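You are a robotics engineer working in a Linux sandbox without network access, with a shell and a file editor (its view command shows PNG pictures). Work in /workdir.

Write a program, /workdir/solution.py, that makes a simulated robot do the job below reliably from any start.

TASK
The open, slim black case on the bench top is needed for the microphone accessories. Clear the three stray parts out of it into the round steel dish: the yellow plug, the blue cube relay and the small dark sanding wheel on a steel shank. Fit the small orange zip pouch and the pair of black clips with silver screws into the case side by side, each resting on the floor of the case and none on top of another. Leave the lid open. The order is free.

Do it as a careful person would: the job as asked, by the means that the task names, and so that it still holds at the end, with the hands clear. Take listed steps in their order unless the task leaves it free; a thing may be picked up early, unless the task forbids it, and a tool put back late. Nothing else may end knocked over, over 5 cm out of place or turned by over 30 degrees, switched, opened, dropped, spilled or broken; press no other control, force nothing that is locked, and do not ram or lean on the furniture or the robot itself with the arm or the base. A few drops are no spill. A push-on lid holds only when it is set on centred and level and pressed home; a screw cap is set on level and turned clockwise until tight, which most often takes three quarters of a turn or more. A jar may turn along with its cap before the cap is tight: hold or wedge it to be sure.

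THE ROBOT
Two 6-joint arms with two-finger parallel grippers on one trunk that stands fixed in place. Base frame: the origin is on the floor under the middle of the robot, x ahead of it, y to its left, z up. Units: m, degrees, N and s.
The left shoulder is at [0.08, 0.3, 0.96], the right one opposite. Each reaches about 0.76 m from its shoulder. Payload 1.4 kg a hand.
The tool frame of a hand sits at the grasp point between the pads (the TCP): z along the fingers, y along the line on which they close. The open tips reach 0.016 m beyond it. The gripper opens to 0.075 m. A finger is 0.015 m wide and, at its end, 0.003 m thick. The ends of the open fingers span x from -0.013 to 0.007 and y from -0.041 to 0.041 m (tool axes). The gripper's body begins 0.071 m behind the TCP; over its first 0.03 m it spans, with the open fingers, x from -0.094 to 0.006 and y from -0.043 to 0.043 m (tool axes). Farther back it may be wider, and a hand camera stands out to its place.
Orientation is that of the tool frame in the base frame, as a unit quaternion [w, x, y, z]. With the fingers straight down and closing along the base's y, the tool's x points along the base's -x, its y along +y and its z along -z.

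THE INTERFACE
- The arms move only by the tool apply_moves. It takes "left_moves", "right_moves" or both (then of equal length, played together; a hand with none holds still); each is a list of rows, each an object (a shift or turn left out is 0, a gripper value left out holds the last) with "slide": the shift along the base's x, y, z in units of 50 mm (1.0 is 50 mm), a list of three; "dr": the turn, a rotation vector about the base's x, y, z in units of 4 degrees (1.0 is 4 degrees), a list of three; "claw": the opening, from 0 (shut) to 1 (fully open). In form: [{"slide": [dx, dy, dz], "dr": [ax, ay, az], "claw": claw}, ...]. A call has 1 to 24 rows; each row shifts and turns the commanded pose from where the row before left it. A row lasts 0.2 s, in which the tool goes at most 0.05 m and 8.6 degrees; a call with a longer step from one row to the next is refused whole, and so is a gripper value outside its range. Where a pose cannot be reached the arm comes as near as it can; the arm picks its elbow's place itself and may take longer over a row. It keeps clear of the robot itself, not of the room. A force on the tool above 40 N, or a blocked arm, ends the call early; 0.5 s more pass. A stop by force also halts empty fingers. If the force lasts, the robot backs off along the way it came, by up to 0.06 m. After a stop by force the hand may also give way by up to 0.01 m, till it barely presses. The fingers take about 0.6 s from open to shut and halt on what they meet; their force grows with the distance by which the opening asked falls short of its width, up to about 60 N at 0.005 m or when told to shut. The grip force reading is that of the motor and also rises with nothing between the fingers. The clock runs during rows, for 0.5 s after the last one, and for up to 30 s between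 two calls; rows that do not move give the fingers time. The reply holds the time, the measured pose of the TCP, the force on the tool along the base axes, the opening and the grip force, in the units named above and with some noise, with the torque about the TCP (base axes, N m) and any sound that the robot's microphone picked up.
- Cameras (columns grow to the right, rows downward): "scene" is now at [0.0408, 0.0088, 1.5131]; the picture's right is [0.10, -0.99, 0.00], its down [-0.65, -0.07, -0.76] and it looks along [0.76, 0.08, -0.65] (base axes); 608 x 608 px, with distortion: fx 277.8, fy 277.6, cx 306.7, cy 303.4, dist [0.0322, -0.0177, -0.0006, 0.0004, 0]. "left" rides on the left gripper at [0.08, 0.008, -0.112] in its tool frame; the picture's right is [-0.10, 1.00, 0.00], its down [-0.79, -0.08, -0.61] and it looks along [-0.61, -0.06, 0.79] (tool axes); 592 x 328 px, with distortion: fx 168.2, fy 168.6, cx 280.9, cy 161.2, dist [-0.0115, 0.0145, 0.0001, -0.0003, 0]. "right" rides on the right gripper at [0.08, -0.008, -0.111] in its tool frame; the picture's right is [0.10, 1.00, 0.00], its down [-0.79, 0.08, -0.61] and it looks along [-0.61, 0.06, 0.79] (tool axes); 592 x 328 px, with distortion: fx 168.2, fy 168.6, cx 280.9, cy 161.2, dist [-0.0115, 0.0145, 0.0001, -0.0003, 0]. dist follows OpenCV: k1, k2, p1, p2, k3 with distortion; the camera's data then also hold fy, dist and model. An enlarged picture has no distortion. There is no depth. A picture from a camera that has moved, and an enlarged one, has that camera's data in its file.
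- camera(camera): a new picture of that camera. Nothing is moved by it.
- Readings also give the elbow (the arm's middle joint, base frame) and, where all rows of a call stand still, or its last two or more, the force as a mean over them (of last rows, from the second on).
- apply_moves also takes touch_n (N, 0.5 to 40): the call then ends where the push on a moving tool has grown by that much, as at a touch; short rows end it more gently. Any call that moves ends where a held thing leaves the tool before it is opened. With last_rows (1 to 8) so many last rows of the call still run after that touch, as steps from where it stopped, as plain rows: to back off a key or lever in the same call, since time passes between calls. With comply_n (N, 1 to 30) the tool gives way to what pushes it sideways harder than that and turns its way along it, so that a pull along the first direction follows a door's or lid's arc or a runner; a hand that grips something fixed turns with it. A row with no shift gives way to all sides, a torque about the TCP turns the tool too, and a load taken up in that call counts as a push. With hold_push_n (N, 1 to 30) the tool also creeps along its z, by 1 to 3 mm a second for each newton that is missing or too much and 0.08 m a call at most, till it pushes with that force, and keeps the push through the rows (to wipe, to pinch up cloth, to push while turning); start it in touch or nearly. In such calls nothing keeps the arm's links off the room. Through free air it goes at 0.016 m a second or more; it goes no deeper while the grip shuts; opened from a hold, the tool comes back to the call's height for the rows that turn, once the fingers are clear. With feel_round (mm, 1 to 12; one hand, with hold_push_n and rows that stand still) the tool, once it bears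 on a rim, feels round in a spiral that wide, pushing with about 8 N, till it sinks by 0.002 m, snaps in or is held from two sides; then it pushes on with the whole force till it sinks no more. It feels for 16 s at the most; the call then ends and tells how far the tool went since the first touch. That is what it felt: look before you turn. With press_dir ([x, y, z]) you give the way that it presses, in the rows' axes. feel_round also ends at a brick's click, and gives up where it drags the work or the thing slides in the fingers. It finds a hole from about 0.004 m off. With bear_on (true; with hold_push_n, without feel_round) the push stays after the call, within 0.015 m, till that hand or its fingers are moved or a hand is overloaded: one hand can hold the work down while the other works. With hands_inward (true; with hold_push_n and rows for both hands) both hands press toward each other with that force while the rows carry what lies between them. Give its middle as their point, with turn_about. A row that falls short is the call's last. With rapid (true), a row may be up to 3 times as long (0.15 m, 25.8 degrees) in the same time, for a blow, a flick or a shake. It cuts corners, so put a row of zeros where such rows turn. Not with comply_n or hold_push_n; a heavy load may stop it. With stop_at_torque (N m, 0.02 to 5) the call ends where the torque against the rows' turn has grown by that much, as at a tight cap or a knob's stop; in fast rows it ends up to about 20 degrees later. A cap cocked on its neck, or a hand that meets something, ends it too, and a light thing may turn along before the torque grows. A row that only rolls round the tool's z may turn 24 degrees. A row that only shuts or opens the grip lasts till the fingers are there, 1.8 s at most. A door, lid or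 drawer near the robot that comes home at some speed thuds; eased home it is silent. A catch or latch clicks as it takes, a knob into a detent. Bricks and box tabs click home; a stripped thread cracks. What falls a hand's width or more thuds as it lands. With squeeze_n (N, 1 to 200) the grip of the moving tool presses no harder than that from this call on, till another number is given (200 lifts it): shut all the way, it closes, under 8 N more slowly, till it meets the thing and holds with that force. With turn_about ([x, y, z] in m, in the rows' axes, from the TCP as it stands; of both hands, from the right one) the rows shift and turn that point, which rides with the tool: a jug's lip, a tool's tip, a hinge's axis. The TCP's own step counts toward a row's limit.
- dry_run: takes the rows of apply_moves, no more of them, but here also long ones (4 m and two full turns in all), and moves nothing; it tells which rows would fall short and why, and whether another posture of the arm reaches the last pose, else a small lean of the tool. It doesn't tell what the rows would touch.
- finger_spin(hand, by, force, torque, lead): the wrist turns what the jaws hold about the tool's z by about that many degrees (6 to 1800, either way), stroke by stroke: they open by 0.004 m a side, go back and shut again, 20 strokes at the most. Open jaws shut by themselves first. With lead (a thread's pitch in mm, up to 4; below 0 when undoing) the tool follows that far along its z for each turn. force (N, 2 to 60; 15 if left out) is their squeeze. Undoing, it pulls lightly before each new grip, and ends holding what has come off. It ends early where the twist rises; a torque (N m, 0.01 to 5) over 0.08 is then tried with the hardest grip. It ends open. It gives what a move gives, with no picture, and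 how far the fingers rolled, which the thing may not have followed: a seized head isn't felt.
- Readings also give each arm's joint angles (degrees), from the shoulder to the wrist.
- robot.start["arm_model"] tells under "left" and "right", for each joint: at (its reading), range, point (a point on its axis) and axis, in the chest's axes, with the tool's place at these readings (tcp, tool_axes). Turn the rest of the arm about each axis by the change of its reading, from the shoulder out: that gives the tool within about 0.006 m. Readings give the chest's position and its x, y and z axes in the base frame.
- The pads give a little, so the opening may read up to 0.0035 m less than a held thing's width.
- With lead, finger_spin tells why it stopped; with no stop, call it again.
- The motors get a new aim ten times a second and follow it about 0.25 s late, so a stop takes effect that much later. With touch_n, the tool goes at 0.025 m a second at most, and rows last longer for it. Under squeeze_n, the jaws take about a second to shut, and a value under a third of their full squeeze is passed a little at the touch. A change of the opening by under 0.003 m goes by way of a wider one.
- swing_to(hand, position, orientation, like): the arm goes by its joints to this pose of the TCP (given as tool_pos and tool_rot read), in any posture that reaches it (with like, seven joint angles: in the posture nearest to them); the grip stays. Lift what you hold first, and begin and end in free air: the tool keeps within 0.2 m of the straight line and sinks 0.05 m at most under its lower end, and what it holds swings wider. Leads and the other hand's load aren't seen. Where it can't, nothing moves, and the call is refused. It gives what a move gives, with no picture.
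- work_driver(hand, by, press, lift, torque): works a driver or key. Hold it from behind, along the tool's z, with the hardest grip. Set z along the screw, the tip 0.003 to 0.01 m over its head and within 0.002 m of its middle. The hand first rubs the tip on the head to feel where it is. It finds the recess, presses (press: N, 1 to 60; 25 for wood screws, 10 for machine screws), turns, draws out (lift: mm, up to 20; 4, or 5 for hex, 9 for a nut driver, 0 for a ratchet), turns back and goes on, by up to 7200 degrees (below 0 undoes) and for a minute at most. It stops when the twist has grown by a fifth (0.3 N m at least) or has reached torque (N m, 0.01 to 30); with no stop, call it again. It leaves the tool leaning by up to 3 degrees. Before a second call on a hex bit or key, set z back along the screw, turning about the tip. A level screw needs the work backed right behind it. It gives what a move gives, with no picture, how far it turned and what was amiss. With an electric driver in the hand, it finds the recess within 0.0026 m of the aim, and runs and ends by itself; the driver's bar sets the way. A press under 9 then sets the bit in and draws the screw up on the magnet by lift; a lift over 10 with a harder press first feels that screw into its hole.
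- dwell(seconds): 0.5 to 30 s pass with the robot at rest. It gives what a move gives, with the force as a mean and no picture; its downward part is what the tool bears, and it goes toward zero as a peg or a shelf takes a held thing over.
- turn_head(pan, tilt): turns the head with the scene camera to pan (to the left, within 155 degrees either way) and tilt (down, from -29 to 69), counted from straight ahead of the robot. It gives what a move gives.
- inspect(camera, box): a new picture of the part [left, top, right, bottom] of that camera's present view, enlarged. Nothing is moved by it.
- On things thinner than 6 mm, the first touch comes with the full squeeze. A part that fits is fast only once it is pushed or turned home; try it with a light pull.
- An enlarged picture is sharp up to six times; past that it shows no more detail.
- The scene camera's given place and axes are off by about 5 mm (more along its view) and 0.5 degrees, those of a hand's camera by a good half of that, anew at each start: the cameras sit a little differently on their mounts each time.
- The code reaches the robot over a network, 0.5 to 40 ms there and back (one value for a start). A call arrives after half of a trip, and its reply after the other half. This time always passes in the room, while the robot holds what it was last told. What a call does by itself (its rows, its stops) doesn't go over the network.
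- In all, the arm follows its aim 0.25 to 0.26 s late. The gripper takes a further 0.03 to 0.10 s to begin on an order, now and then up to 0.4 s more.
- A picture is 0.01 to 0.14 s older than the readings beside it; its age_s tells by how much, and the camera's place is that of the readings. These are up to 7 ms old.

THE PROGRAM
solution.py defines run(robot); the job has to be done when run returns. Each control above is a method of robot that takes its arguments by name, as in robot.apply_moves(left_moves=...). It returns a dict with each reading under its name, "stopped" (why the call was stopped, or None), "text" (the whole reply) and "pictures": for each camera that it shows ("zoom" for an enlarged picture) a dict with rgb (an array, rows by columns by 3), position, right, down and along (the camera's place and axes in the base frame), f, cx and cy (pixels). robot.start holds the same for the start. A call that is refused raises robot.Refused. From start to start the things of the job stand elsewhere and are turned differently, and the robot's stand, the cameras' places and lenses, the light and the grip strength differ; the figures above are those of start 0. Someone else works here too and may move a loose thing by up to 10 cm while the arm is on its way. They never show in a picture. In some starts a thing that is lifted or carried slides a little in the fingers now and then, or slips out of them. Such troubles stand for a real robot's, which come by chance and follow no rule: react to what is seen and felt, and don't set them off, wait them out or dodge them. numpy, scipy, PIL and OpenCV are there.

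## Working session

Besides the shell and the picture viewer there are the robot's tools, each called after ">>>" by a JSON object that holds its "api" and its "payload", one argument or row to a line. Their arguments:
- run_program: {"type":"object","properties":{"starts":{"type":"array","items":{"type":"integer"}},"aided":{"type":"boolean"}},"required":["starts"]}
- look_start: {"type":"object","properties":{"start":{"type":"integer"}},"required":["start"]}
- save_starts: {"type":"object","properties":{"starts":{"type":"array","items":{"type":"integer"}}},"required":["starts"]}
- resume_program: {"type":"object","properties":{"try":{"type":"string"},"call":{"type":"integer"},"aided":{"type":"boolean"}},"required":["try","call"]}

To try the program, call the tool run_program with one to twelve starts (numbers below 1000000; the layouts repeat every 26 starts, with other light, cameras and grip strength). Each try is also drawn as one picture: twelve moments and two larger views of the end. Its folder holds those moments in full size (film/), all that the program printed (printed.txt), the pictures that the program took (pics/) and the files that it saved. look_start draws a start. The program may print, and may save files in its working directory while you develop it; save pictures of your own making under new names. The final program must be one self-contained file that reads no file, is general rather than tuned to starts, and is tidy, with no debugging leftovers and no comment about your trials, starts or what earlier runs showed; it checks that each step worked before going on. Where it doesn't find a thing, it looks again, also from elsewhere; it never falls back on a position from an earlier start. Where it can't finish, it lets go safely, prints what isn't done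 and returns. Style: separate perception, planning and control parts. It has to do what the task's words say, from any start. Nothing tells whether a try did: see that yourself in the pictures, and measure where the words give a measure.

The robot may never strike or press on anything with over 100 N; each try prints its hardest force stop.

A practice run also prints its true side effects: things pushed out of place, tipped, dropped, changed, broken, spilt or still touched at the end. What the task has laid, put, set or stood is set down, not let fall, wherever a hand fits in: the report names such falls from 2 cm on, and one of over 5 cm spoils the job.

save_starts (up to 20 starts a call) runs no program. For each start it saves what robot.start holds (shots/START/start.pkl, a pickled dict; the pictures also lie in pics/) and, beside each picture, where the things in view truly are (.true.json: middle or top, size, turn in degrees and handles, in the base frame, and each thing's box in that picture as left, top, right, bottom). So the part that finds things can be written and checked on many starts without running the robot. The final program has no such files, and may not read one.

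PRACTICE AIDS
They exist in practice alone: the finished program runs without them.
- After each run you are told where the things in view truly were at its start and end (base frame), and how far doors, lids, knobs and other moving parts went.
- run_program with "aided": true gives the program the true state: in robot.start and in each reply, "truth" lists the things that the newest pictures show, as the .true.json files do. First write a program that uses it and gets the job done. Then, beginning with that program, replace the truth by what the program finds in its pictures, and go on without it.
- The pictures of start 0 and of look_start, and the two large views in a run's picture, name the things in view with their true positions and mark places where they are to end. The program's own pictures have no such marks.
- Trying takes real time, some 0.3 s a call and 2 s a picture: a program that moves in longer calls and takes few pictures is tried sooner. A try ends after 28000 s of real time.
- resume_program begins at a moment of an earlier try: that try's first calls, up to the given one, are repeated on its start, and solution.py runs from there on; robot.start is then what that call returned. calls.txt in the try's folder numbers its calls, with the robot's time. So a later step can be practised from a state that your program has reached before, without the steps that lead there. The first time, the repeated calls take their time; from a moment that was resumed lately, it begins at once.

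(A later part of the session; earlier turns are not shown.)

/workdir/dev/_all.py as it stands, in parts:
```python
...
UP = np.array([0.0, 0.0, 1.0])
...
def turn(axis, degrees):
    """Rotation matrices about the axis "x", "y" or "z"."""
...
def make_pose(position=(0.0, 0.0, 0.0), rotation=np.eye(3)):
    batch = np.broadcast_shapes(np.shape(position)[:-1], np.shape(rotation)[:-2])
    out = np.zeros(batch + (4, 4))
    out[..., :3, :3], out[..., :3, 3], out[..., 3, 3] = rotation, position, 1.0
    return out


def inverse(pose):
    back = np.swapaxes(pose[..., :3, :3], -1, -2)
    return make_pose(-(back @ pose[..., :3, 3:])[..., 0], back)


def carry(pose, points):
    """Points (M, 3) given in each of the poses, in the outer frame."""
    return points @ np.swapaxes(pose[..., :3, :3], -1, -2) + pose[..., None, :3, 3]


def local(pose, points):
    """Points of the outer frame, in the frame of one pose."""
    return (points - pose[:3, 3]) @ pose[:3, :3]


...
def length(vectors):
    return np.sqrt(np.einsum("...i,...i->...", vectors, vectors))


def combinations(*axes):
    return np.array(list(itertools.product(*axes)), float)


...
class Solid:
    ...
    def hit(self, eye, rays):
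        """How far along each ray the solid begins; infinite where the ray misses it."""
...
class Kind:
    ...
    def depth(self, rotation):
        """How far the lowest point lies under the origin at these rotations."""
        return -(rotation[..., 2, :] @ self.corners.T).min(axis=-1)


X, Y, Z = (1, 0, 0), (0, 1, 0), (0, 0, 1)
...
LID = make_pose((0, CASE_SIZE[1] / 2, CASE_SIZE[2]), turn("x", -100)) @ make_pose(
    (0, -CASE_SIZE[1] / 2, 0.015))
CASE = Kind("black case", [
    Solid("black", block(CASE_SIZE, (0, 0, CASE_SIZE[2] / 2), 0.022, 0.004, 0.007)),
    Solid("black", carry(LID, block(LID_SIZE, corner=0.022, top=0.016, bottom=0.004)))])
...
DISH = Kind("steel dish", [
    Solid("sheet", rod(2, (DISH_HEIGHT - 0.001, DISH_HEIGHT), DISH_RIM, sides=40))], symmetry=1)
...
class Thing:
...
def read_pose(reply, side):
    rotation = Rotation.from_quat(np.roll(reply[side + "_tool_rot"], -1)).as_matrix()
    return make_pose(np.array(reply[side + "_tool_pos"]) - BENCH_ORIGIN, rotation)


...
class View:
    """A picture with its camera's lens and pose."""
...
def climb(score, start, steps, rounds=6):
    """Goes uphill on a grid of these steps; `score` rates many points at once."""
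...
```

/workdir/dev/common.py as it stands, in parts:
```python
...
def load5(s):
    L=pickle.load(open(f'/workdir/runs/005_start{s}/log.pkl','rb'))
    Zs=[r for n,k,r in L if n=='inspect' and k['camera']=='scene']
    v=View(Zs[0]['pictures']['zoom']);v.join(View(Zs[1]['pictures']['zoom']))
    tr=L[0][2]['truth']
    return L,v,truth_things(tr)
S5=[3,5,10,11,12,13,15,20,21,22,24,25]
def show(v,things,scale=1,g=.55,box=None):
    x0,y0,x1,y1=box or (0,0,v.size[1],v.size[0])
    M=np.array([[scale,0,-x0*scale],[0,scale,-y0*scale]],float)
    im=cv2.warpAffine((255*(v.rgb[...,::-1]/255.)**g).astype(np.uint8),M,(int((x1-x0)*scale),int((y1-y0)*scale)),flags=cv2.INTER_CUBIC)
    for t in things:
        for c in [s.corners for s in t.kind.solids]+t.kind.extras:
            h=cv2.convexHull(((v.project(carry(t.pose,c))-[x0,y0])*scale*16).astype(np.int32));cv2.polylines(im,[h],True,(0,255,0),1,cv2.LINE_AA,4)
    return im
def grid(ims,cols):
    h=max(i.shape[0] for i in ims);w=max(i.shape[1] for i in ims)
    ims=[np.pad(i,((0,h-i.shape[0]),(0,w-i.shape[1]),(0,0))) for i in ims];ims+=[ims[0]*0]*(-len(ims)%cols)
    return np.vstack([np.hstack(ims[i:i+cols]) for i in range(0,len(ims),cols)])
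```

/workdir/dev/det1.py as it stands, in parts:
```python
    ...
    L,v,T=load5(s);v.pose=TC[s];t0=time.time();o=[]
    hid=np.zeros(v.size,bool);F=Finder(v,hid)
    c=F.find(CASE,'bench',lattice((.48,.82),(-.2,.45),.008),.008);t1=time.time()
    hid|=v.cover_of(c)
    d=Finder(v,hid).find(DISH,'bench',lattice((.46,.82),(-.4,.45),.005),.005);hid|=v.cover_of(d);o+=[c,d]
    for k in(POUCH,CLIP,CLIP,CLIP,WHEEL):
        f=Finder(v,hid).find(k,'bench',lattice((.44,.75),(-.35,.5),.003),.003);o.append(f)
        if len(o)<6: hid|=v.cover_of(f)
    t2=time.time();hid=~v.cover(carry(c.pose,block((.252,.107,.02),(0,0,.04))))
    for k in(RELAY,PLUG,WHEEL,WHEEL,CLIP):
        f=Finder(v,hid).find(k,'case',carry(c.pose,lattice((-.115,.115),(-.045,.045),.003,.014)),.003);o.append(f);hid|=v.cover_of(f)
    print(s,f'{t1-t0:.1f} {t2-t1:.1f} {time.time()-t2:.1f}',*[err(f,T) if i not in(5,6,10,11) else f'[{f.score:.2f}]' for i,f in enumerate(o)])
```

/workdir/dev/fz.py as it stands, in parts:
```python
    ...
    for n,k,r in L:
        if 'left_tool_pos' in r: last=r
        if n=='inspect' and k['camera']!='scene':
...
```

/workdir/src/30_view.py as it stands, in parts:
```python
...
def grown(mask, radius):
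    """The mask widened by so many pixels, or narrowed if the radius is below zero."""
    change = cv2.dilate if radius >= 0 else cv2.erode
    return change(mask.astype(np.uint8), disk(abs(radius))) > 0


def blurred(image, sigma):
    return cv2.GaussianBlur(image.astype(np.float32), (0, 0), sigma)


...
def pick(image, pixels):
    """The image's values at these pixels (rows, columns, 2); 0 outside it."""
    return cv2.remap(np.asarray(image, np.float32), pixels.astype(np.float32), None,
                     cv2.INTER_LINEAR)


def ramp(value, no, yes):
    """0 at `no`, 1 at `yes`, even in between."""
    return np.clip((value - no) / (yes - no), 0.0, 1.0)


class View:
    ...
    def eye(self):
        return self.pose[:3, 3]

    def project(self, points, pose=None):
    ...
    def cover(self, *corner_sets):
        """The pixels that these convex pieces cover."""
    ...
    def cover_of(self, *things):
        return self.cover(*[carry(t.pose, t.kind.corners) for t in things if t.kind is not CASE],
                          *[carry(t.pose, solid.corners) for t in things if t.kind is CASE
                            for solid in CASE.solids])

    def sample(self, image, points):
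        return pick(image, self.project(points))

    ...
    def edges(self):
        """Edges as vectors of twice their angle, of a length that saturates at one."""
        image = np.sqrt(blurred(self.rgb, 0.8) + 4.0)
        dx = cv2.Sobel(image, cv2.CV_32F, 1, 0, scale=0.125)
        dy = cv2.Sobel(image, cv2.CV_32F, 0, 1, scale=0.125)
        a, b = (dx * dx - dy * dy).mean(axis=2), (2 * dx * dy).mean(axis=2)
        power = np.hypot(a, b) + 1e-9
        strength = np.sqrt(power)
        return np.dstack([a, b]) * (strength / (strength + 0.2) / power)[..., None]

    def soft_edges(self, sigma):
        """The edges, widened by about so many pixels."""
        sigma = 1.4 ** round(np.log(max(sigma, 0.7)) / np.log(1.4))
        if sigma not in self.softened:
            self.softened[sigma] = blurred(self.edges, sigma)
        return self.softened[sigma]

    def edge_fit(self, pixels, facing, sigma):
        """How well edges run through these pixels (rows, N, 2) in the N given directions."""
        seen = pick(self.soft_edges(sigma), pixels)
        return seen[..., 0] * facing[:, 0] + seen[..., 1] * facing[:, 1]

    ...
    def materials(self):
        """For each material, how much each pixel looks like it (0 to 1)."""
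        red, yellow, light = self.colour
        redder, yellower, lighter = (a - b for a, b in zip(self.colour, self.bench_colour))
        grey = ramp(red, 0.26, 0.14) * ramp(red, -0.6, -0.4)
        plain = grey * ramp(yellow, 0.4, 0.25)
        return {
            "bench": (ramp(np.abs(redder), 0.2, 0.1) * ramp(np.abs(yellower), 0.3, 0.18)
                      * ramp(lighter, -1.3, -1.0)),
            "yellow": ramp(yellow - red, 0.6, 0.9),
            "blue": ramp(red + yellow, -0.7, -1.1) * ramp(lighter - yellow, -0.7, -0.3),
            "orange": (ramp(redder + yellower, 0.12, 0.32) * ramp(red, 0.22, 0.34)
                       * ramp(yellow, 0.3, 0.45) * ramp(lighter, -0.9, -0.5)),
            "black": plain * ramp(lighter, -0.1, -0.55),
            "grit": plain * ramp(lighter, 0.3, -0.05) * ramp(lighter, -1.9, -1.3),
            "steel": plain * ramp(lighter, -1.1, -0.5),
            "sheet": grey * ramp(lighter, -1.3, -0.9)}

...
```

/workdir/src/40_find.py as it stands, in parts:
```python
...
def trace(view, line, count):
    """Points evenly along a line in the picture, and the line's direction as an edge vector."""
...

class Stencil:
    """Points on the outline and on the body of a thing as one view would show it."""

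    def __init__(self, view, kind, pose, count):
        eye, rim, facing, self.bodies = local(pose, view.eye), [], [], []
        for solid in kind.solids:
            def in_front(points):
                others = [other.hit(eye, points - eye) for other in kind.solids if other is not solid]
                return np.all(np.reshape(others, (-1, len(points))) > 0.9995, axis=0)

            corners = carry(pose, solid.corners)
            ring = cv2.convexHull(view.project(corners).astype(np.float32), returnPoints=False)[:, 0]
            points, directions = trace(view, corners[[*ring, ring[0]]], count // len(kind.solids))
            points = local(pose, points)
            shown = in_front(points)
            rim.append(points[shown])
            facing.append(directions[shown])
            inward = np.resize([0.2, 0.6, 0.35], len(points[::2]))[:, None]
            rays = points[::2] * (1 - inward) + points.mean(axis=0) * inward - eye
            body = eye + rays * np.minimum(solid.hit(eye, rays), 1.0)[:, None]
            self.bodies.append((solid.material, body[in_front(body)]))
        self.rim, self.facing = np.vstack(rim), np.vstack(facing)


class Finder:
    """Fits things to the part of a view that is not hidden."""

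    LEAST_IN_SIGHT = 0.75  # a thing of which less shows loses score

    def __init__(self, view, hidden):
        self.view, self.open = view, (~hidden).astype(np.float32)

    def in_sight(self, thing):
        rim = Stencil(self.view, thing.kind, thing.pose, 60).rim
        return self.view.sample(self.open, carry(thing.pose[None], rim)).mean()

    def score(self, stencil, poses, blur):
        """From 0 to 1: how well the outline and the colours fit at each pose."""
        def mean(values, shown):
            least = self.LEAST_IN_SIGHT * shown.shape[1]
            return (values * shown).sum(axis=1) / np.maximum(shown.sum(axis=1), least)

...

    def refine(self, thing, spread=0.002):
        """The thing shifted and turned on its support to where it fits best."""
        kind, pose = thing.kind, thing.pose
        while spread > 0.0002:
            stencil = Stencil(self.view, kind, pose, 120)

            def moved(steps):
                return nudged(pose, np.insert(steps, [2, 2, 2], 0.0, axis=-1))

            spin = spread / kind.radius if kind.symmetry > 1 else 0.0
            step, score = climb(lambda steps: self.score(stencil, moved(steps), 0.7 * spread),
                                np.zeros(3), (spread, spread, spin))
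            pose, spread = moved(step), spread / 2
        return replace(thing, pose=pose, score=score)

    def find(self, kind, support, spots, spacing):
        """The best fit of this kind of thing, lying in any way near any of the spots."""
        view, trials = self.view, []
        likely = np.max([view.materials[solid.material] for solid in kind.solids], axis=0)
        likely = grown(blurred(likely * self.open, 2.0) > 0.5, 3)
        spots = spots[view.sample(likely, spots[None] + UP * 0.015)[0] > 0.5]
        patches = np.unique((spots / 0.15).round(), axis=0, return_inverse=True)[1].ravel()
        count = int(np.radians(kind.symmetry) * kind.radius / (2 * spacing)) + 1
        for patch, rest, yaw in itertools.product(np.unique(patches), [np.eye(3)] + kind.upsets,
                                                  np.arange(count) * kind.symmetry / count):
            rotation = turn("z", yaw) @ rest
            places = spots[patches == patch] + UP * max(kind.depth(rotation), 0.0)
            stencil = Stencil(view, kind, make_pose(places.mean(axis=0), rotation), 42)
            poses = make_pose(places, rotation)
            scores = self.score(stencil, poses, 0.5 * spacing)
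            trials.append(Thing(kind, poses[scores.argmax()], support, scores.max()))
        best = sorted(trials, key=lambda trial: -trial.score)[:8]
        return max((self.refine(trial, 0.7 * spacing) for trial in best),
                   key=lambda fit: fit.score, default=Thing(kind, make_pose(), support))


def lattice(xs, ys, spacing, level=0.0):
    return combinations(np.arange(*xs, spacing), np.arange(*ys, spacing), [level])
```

View /workdir/v/a.png

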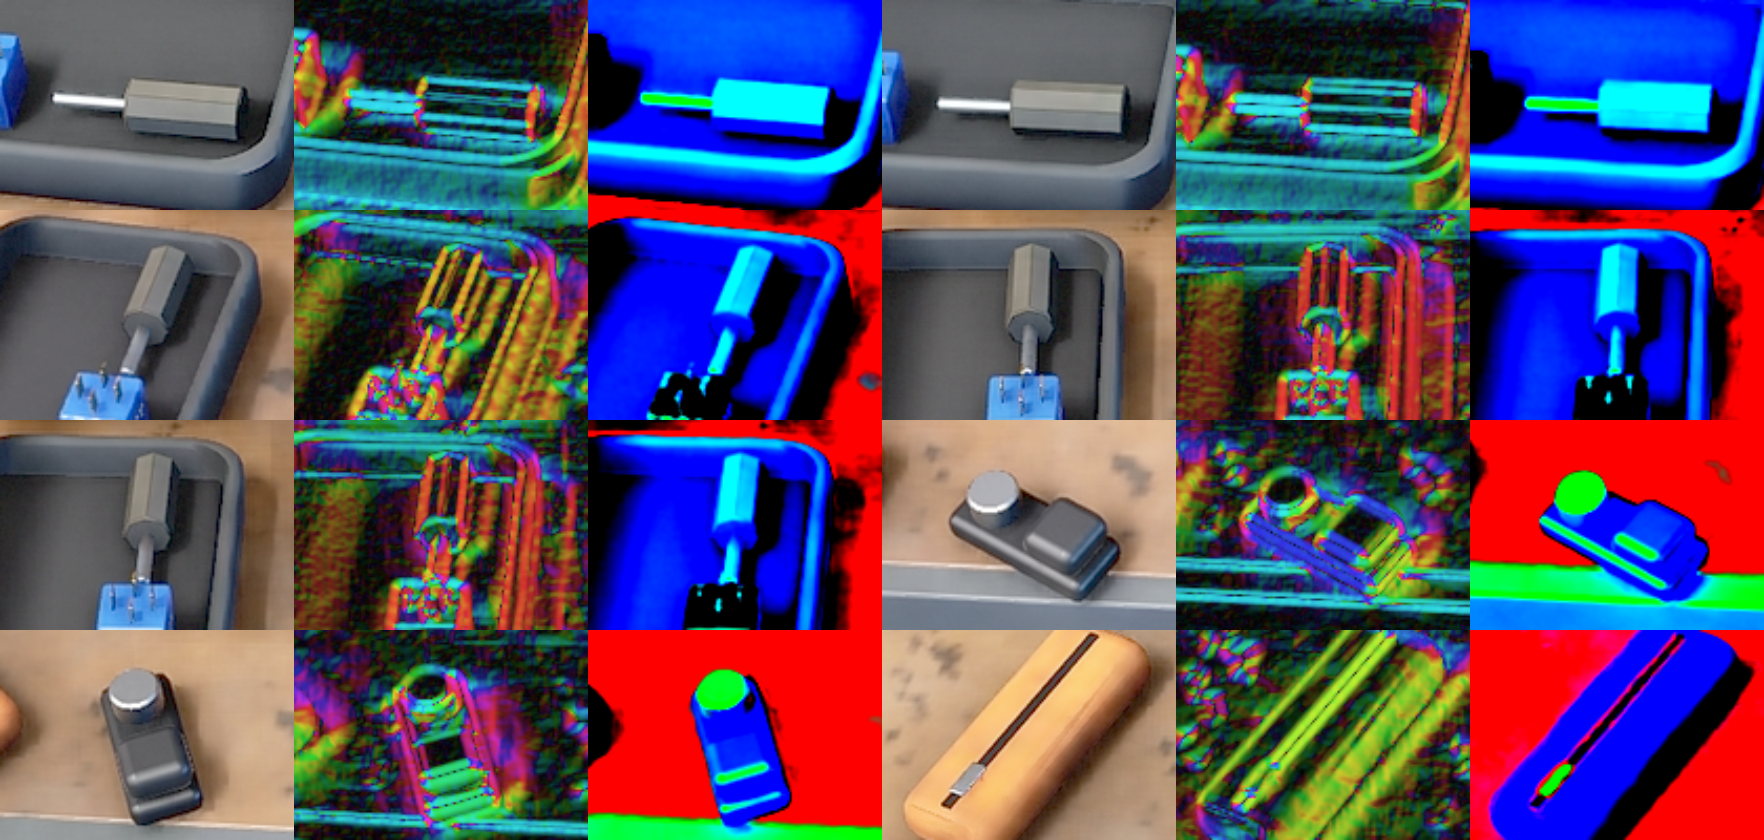

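```bash
cd /workdir && python3 - <<'E'
s=open('src/30_view.py').read()
a=s.index('        """Edges as vectors');b=s.index('    def soft_edges')
s=s[:a]+'''        """Sharp edges as vectors of twice their angle, of a length that saturates at one."""
        image = np.sqrt(self.rgb + np.float32(4.0))
        (dx, dy), (wide_x, wide_y) = (
            [cv2.Sobel(blurred(image, sigma), cv2.CV_32F, *order, scale=0.125)
             for order in ((1, 0), (0, 1))] for sigma in (0.8, 3.0))
        a, b = (dx * dx - dy * dy).mean(axis=2), (2 * dx * dy).mean(axis=2)
        power = np.hypot(a, b) + 1e-9
        softness = np.clip((dx * wide_x + dy * wide_y).mean(axis=2) / power, 0.0, 1.0)
        strength = power * (1 - softness) ** 2
        return np.dstack([a, b]) * (strength**0.7 / (strength**0.7 + 0.04) / power)[..., None]

'''+s[b:]
s=s.replace('''            "bench": (ramp(np.abs(redder), 0.2, 0.1) * ramp(np.abs(yellower), 0.3, 0.18)
                      * ramp(lighter, -1.3, -1.0)),
''','''            "bench": (ramp(np.abs(redder), 0.22, 0.12) * ramp(np.abs(yellower), 0.32, 0.2)
                      * ramp(yellower - redder, 0.24, 0.16) * ramp(lighter, -2.0, -1.6)),
            "case": plain * ramp(lighter, -0.4, -0.9),
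            "dish": np.ones_like(light),
''')
open('src/30_view.py','w').write(s)
s=open('src/40_find.py').read()
a=s.index('class Stencil');b=s.index('    def refine')
s=s[:a]+'''class Stencil:
    """Points on the outline, on the body and around a thing as one view would show it."""

    def __init__(self, view, kind, pose, count):
        eye, rim, facing, halo, self.bodies = local(pose, view.eye), [], [], [], []

        def first_hit(points, solids):
            return np.min([np.full(len(points), np.inf)]
                          + [solid.hit(eye, points - eye) for solid in solids], axis=0)

        for solid in kind.solids:
            others = [other for other in kind.solids if other is not solid]
            corners = carry(pose, solid.corners)
            ring = cv2.convexHull(view.project(corners).astype(np.float32), returnPoints=False)[:, 0]
            points, directions = trace(view, corners[[*ring, ring[0]]], count // len(kind.solids))
            points = local(pose, points)
            shown = first_hit(points, others) > 0.9995
            rim.append(points[shown])
            facing.append(directions[shown])
            outward = np.cross(np.roll(points, -1, 0) - np.roll(points, 1, 0), points - eye)
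            around = (points + 0.0035 * outward / length(outward)[:, None])[::2]
            halo.append(around[np.isinf(first_hit(around, others))])
            inward = np.resize([0.2, 0.6, 0.35], len(around))[:, None]
            rays = points[::2] * (1 - inward) + points.mean(axis=0) * inward - eye
            body = eye + rays * np.minimum(solid.hit(eye, rays), 1.0)[:, None]
            self.bodies.append((solid.material, body[first_hit(body, others) > 0.9995]))
        self.rim, self.facing, self.halo = np.vstack(rim), np.vstack(facing), np.vstack(halo)
        angles = np.arange(4) * np.pi / 2
        self.sectors = (1 + self.facing @ [np.cos(angles), np.sin(angles)]) ** 3


class Finder:
    """Fits things that lie on one support to the part of a view that is not hidden."""

    LEAST_IN_SIGHT = 0.7  # a thing of which less shows loses score

    def __init__(self, view, support, hidden):
        self.view, self.support, self.open = view, support, (~hidden).astype(np.float32)

    def in_sight(self, thing):
        rim = Stencil(self.view, thing.kind, thing.pose, 60).rim
        return self.view.sample(self.open, carry(thing.pose[None], rim)).mean()

    def score(self, stencil, poses, blur):
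        """From 0 to 1: how well outline, colours and surroundings fit at each pose."""
        def share(material, points):
            pixels = view.project(carry(poses, points))
            shown = pick(self.open, pixels)
            unlike = ((1 - pick(view.materials[material], pixels)) * shown).sum(axis=1)
            return 1 - unlike / (shown.sum(axis=1) + 0.5)

        view = self.view
        sigma = blur * view.focal[0] / length(poses[0, :3, 3] - view.eye)
        rim = view.project(carry(poses, stencil.rim))
        shown = pick(self.open, rim)
        edges = view.edge_fit(rim, stencil.facing, sigma) * shown
        by_direction = edges @ stencil.sectors / (shown @ stencil.sectors + 1e-3)
        outline = (edges.mean(axis=1) + by_direction.min(axis=1) * shown.mean(axis=1)) / 2
        outline /= np.maximum(shown.mean(axis=1), self.LEAST_IN_SIGHT)
        colour = np.prod([share(*body) for body in stencil.bodies if len(body[1])], axis=0)
        surroundings = 0.4 + 0.6 * share(self.support, stencil.halo)
        return (outline + 0.1 * shown.mean(axis=1)) * colour * surroundings

'''+s[b:]
a=s.index('    def find');b=s.index('def lattice')
s=s[:a]+'''    def find(self, kind, spots, spacing):
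        """The best fit of this kind of thing, lying in any way near any of the spots."""
        view, fits = self.view, [Thing(kind, make_pose(), self.support)]
        likely = np.max([view.materials[solid.material] for solid in kind.solids], axis=0)
        likely = grown(blurred(likely * self.open, 3.0) > 0.6, 3)
        spots = spots[view.sample(likely, spots[None] + UP * 0.013)[0] > 0.5]
        patches = np.unique((spots / 0.2).round(), axis=0, return_inverse=True)[1].ravel()
        count = int(np.radians(kind.symmetry) * kind.radius / (2 * spacing)) + 1
        for rest in [np.eye(3)] + kind.upsets:
            trials = []
            for patch, step in itertools.product(np.unique(patches), range(count)):
                rotation = turn("z", step * kind.symmetry / count) @ rest
                places = spots[patches == patch] + UP * max(kind.depth(rotation), 0.0)
                stencil = Stencil(view, kind, make_pose(places.mean(axis=0), rotation), 48)
                poses = make_pose(places, rotation)
                scores = self.score(stencil, poses, 0.5 * spacing)
                trials.append(Thing(kind, poses[scores.argmax()], self.support, scores.max()))
            trials.sort(key=lambda trial: -trial.score)
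            fits += [self.refine(trial, 0.6 * spacing) for trial in trials[:5]]
        return max(fits, key=lambda fit: fit.score)


'''+s[b:]
open('src/40_find.py','w').write(s)
s=open('dev/det1.py').read()
s=s.replace("F=Finder(v,hid)","F=Finder(v,'bench',hid)").replace("find(CASE,'bench',","find(CASE,").replace("Finder(v,hid).find(DISH,'bench',","Finder(v,'bench',hid).find(DISH,").replace("Finder(v,hid).find(k,'bench',","Finder(v,'bench',hid).find(k,").replace("Finder(v,hid).find(k,'case',","Finder(v,'case',hid).find(k,")
s=s.replace("(0,0,.04))))","(0,0,.04))))\n    if local(c.pose@LID,v.eye)[2]>0: hid|=v.cover(carry(c.pose,CASE.solids[1].corners))").replace("hid|=v.cover_of(f)","hid|=grown(v.cover_of(f),3)")
open('dev/det1.py','w').write(s)
E
python3 dev/det1.py
```

```text
3 0.9 8.1 2.3  case 0.50(-0.2,-0.2,-1)  dish 0.77(0.1,-0.2,0) pouch 0.41(-0.3,0.3,0)  clip 0.57(0.0,-0.1,2)  clip 0.54(-0.5,-0.1,1) [0.14] [0.21] relay 0.48(-0.5,-0.1,-1)  plug 0.54(-0.3,0.7,-1) wheel 0.55(0.4,0.3,-0) [0.20] [0.17]
5 1.0 9.9 0.0  case 0.64(0.1,0.2,0)  dish 0.83(-0.4,0.3,0) pouch 0.56(-0.0,0.1,-0)  clip 0.61(-2.6,0.4,179U)  clip 0.53(-6.3,-2.0,3U) [0.09] [0.11] relay 0.00 ?  plug 0.00(-697.0,-40.0,-93) wheel 0.00 ? [0.00] [0.00]
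10 0.9 8.9 0.8  case 0.42(-0.6,-2.1,-1)  dish 0.73(0.5,-0.5,0) pouch 0.59(-0.6,-0.3,0)  clip 0.50(-0.2,0.0,-0)  clip 0.45(-0.4,-0.2,1U) [0.10] [0.10] relay 0.00 ?  plug 0.00(-667.0,-165.0,-99) wheel 0.15 ? [0.14] [0.10]
11 0.9 10.3 2.6  case 0.50(0.0,-0.4,1)  dish 0.87(0.3,-0.1,0) pouch 0.56(0.8,-0.2,-1)  clip 0.54(-0.0,-0.2,1)  clip 0.50(0.1,0.3,-1) [0.10] [0.09] relay 0.61(0.6,0.4,-1)  plug 0.59(-0.2,1.7,1) wheel 0.59(1.3,0.5,2) [0.20] [0.18]
12 0.8 8.0 2.4  case 0.50(-0.6,-0.3,-0)  dish 0.81(0.5,0.1,0) pouch 0.55(-1.3,-0.7,-0)  clip 0.47(-0.3,-0.1,1)  clip 0.39(-0.5,-0.1,2) [0.14] [0.19] relay 0.51(0.5,0.4,-1)  plug 0.57(-0.2,0.3,180) wheel 0.57(1.2,-0.5,1) [0.16] [0.22]
13 0.8 9.8 1.7  case 0.66(-0.7,-0.4,0)  dish 0.18(-16.7,-17.0,0) pouch 0.65(0.2,0.2,1)  clip 0.59(-4.2,-1.6,3U)  clip 0.36(-0.9,0.1,-0) [0.07] [0.14] relay 0.66(0.6,0.3,-1)  plug 0.88(-0.2,-0.4,179) wheel 0.34(-0.6,0.8,-0) [0.13] [0.22]
15 0.9 9.2 1.2  case 0.46(0.4,-0.6,-0)  dish 0.64(-0.1,-0.1,0) pouch 0.61(-0.4,-0.5,-0)  clip 0.54(0.1,0.1,1)  clip 0.50(-0.1,0.2,-1) [0.10] [0.09] relay 0.19(1.0,-0.0,0)  plug 0.47(-5.3,-2.8,1U) wheel 0.22(-25.8,-162.3,175) [0.14] [0.12]
20 0.9 9.0 0.0  case 0.58(0.3,0.6,1)  dish 0.83(-0.1,0.1,0) pouch 0.53(-0.2,-0.2,0)  clip 0.48(-5.9,-0.1,-177U)  clip 0.35(0.5,-0.1,1) [0.09] [0.10] relay 0.00 ?  plug 0.00(-684.0,-157.0,-100) wheel 0.00 ? [0.00] [0.00]
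21 0.9 10.4 2.3  case 0.53(0.2,-0.5,0)  dish 0.80(0.0,0.3,0) pouch 0.61(0.6,-0.5,-1)  clip 0.58(-2.4,0.7,180U)  clip 0.45(-6.0,-2.0,-176U) [0.11] [0.10] relay 0.64(0.6,-0.0,-1)  plug 0.67(-0.1,1.1,0) wheel 0.66(1.2,-0.2,1) [0.23] [0.20]
22 0.8 8.0 2.2  case 0.51(-0.1,-0.1,0)  dish 0.84(-0.1,0.1,0) pouch 0.58(-1.1,-1.0,3)  clip 0.64(0.0,0.0,0)  clip 0.49(0.2,-0.1,1) [0.12] [0.21] relay 0.48(0.5,0.3,-0)  plug 0.56(-0.1,1.8,1) wheel 0.57(1.2,-0.2,1) [0.18] [0.20]
24 0.9 9.5 1.9  case 0.67(1.1,-0.4,0)  dish 0.81(0.6,-0.5,0) pouch 0.62(0.6,0.1,0)  clip 0.44(-4.1,-1.1,3U)  clip 0.40(0.2,0.0,0) [0.08] [0.10] relay 0.81(0.2,0.1,0)  plug 0.96(0.1,0.5,-180) wheel 0.34(0.3,1.2,3) [0.18] [0.41]
25 0.9 8.6 1.6  case 0.71(0.5,-0.2,0)  dish 0.88(0.7,-0.6,0) pouch 0.69(-0.2,0.1,-0)  clip 0.51(-5.0,-0.5,-178U)  clip 0.43(-2.4,-1.1,0U) [0.10] [0.09] relay 0.80(0.7,0.4,-1)  plug 0.99(0.6,1.0,-1) wheel 0.30(0.4,1.6,4) [0.18] [0.38]
```

```bash
cd /workdir && cat > dev/fz2.py <<'E'
from common import *
from scipy.optimize import minimize
C={}
for s in S5:
    L,v,T=load5(s)
    for n,k,r in L:
        if 'left_tool_pos' in r: last=r
        if n=='inspect' and k['camera']!='scene':
            h=k['camera'];w=View(r['pictures']['zoom']);w.pose=inverse(read_pose(last,h))@w.pose;C.setdefault((s,h),[]).append(w)
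def line(p): return np.array([[7,p[0],-20],[7,p[1],-10],[7,p[2],0],[p[4],p[3],16],[p[4],0,16],[p[5],0,16],[p[6],0,0],[p[7],0,-20]])*1e-3
def fit(ws,p,x=None):
    tr=[trace(ws[0],(line(p)+[0,.0375,0])*[1,sg,1],60) for sg in(-1,1)];P=np.vstack([t[0] for t in tr]);N=np.vstack([t[1] for t in tr])
    sc=lambda X,sg:np.mean([w.edge_fit(w.project(P+X[:,None]),N,sg).mean(1) for w in ws],0)
    if x is None:
        g=combinations(*[np.arange(-.008,.0081,.001)]*3);x=g[sc(g,3).argmax()]
    for st in(.0005,.00025,.0001): x,s=climb(lambda X:sc(X,st*4e3),x,[st]*3,12)
    return x,s
p=np.array([11,8,5.5,3,7,-7,-19,-38.]);X={k:fit(C[k],p)[0] for k in C}
for it in range(3):
    for i in range(8):
        best=None
        for d in(-1,-.4,0,.4,1):
            q=p.copy();q[i]+=d*(2 if i>4 else 1);r=[fit(C[k],q,X[k]) for k in list(C)[::2 if it else 3]];s=np.mean([a[1] for a in r])
            if best is None or s>best[0]: best=(s,q)
        p=best[1]
    R={k:fit(C[k],p) for k in C};X={k:R[k][0] for k in C};A=np.array(list(X.values()))*1e3
    print(p,best[0],'mean',A.mean(0),'sd',A.std(0))
for k in C: print(k,X[k]*1e3,round(R[k][1],2),[(fit([w],p)[0]-X[k])*1e3 for w in C[k]])
E
python3 dev/fz2.py
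```

```text
[ 11.    7.6   5.5   2.6   7.   -5.  -17.  -36. ] 0.40272635741150875 mean [-1.19  0.41 -1.13] sd [2.57 1.69 2.4 ]
[ 11.    7.2   5.5   2.6   7.   -5.  -17.8 -34. ] 0.42422725566952063 mean [-1.13  0.44 -0.81] sd [2.6  1.57 2.5 ]
[ 11.    7.2   5.5   2.6   7.   -4.2 -17.8 -32. ] 0.4333793892256317 mean [-1.15  0.47 -0.83] sd [2.55 1.58 2.36]
(3, 'left') [-3.15 -0.1  -2.6 ] 0.5 [array([ 0.15, -0.4 ,  0.6 ]), array([-0.2 ,  0.2 ,  0.55])]
(3, 'right') [ 1.9  0.  -1.9] 0.63 [array([-0.3,  0. ,  0.3]), array([0.25, 0.1 , 0.2 ])]
(5, 'left') [-2.75  1.9   0.65] 0.53 [array([-0.35, -0.15,  0.1 ]), array([0.25, 0.2 , 0.1 ])]
(5, 'right') [-1.5   1.    1.55] 0.57 [array([-0.5,  0. ,  0.1]), array([ 0.25,  0.  , -0.65])]
(10, 'left') [-4.5 -0.4 -0.7] 0.37 [array([ 0.75, -1.2 ,  0.4 ]), array([ 0.15,  0.05, -0.1 ])]
(10, 'right') [ 0.75  1.25 -0.9 ] 0.57 [array([ 0.25,  0.15, -0.1 ]), array([-0.15, -0.1 ,  0.1 ])]
(11, 'left') [-6.9   1.85  4.  ] 0.35 [array([ 1.9 , -0.75, -3.  ]), array([ 1.8 ,  1.  , -3.35])]
(11, 'right') [ 0.   -0.75 -0.1 ] 0.38 [array([ 0.85,  1.15, -0.25]), array([0.1, 0. , 0. ])]
(12, 'left') [2.  2.  0.9] 0.4 [array([-0.1 , -1.15,  0.2 ]), array([ 0. , -0. ,  0.1])]
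(12, 'right') [-3.75  3.85 -1.1 ] 0.4 [array([ 0.25, -0.35,  0.5 ]), array([-0.75,  0.4 ,  0.45])]
(13, 'left') [-1.1   2.5   0.75] 0.39 [array([-0.15, -1.1 ,  0.  ]), array([-0.05,  0.1 ,  0.25])]
(13, 'right') [2.4  0.25 0.25] 0.43 [array([-0.5 , -0.85,  0.  ]), array([-0.  ,  0.  , -0.05])]
(15, 'left') [ 1.4  -1.65 -4.2 ] 0.44 [array([ 0.25, -0.6 ,  0.3 ]), array([0.  , 0.05, 0.1 ])]
(15, 'right') [ 0.6 -2.5 -0.6] 0.42 [array([-0.  ,  0.15, -0.5 ]), array([-0.1, -0.6, -1. ])]
(20, 'left') [-4.    1.9  -0.95] 0.37 [array([ 0.15, -1.15, -0.3 ]), array([ 0. , -0. , -0.3])]
(20, 'right') [ 3.4  -1.8  -3.35] 0.42 [array([ 0.7 , -0.85,  0.1 ]), array([ 0.1 , -0.05, -0.15])]
(21, 'left') [-1.55  1.8   1.55] 0.5 [array([-0.1 , -0.15,  0.2 ]), array([0.25, 0.45, 0.55])]
(21, 'right') [-0.95  1.35  1.25] 0.34 [array([0.65, 0.  , 0.05]), array([ 0.7 , -1.35,  0.65])]
(22, 'left') [-4.9 -1.   0. ] 0.39 [array([-1.35, -0.85,  2.45]), array([-1. ,  0.4,  2.4])]
(22, 'right') [ 0.6  0.9 -4.2] 0.43 [array([ 0.5 , -0.8 ,  0.45]), array([-0.1 ,  0.1 ,  0.05])]
(24, 'left') [-3.15  0.15  2.4 ] 0.41 [array([-0.35, -1.15,  0.35]), array([-0.1,  0. ,  0.2])]
(24, 'right') [-1.75  1.6  -6.25] 0.36 [array([ 0.3 , -1.  , -0.25]), array([ 0.25, -0.  , -0.35])]
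(25, 'left') [-0.75 -1.5  -3.5 ] 0.54 [array([ 0.1 , -0.15,  0.15]), array([-0.1 ,  0.15,  0.1 ])]
(25, 'right') [ 0.05 -1.35 -2.85] 0.38 [array([-0.15, -0.9 ,  0.45]), array([-0.15,  0.1 , -0.05])]
```

```bash
cd /workdir && sed -n '1,/return x,s/p' dev/fz2.py > dev/fz3.py && cat >> dev/fz3.py <<'E'
p=np.array([ 11,7.2,5.5,2.6,7.,-4.2,-17.8,-32.]);ims=[]
for k in((11,'left'),(22,'left'),(3,'right')):
    x,s=fit(C[k],p);w=C[k][1];im=show(w,[],3,.5,(0,80,592,280))
    for sg in(-1,1):
        P,N=trace(w,(line(p)+[0,.0375,0])*[1,sg,1],60)
        for u in (w.project(P+x)-[0,80])*3: cv2.circle(im,tuple(u.round().astype(int)),2,(0,255,0),-1)
    ims.append(im)
cv2.imwrite('v/a.png',grid(ims,1))
E
python3 dev/fz3.py
```

```text
(no output)
```

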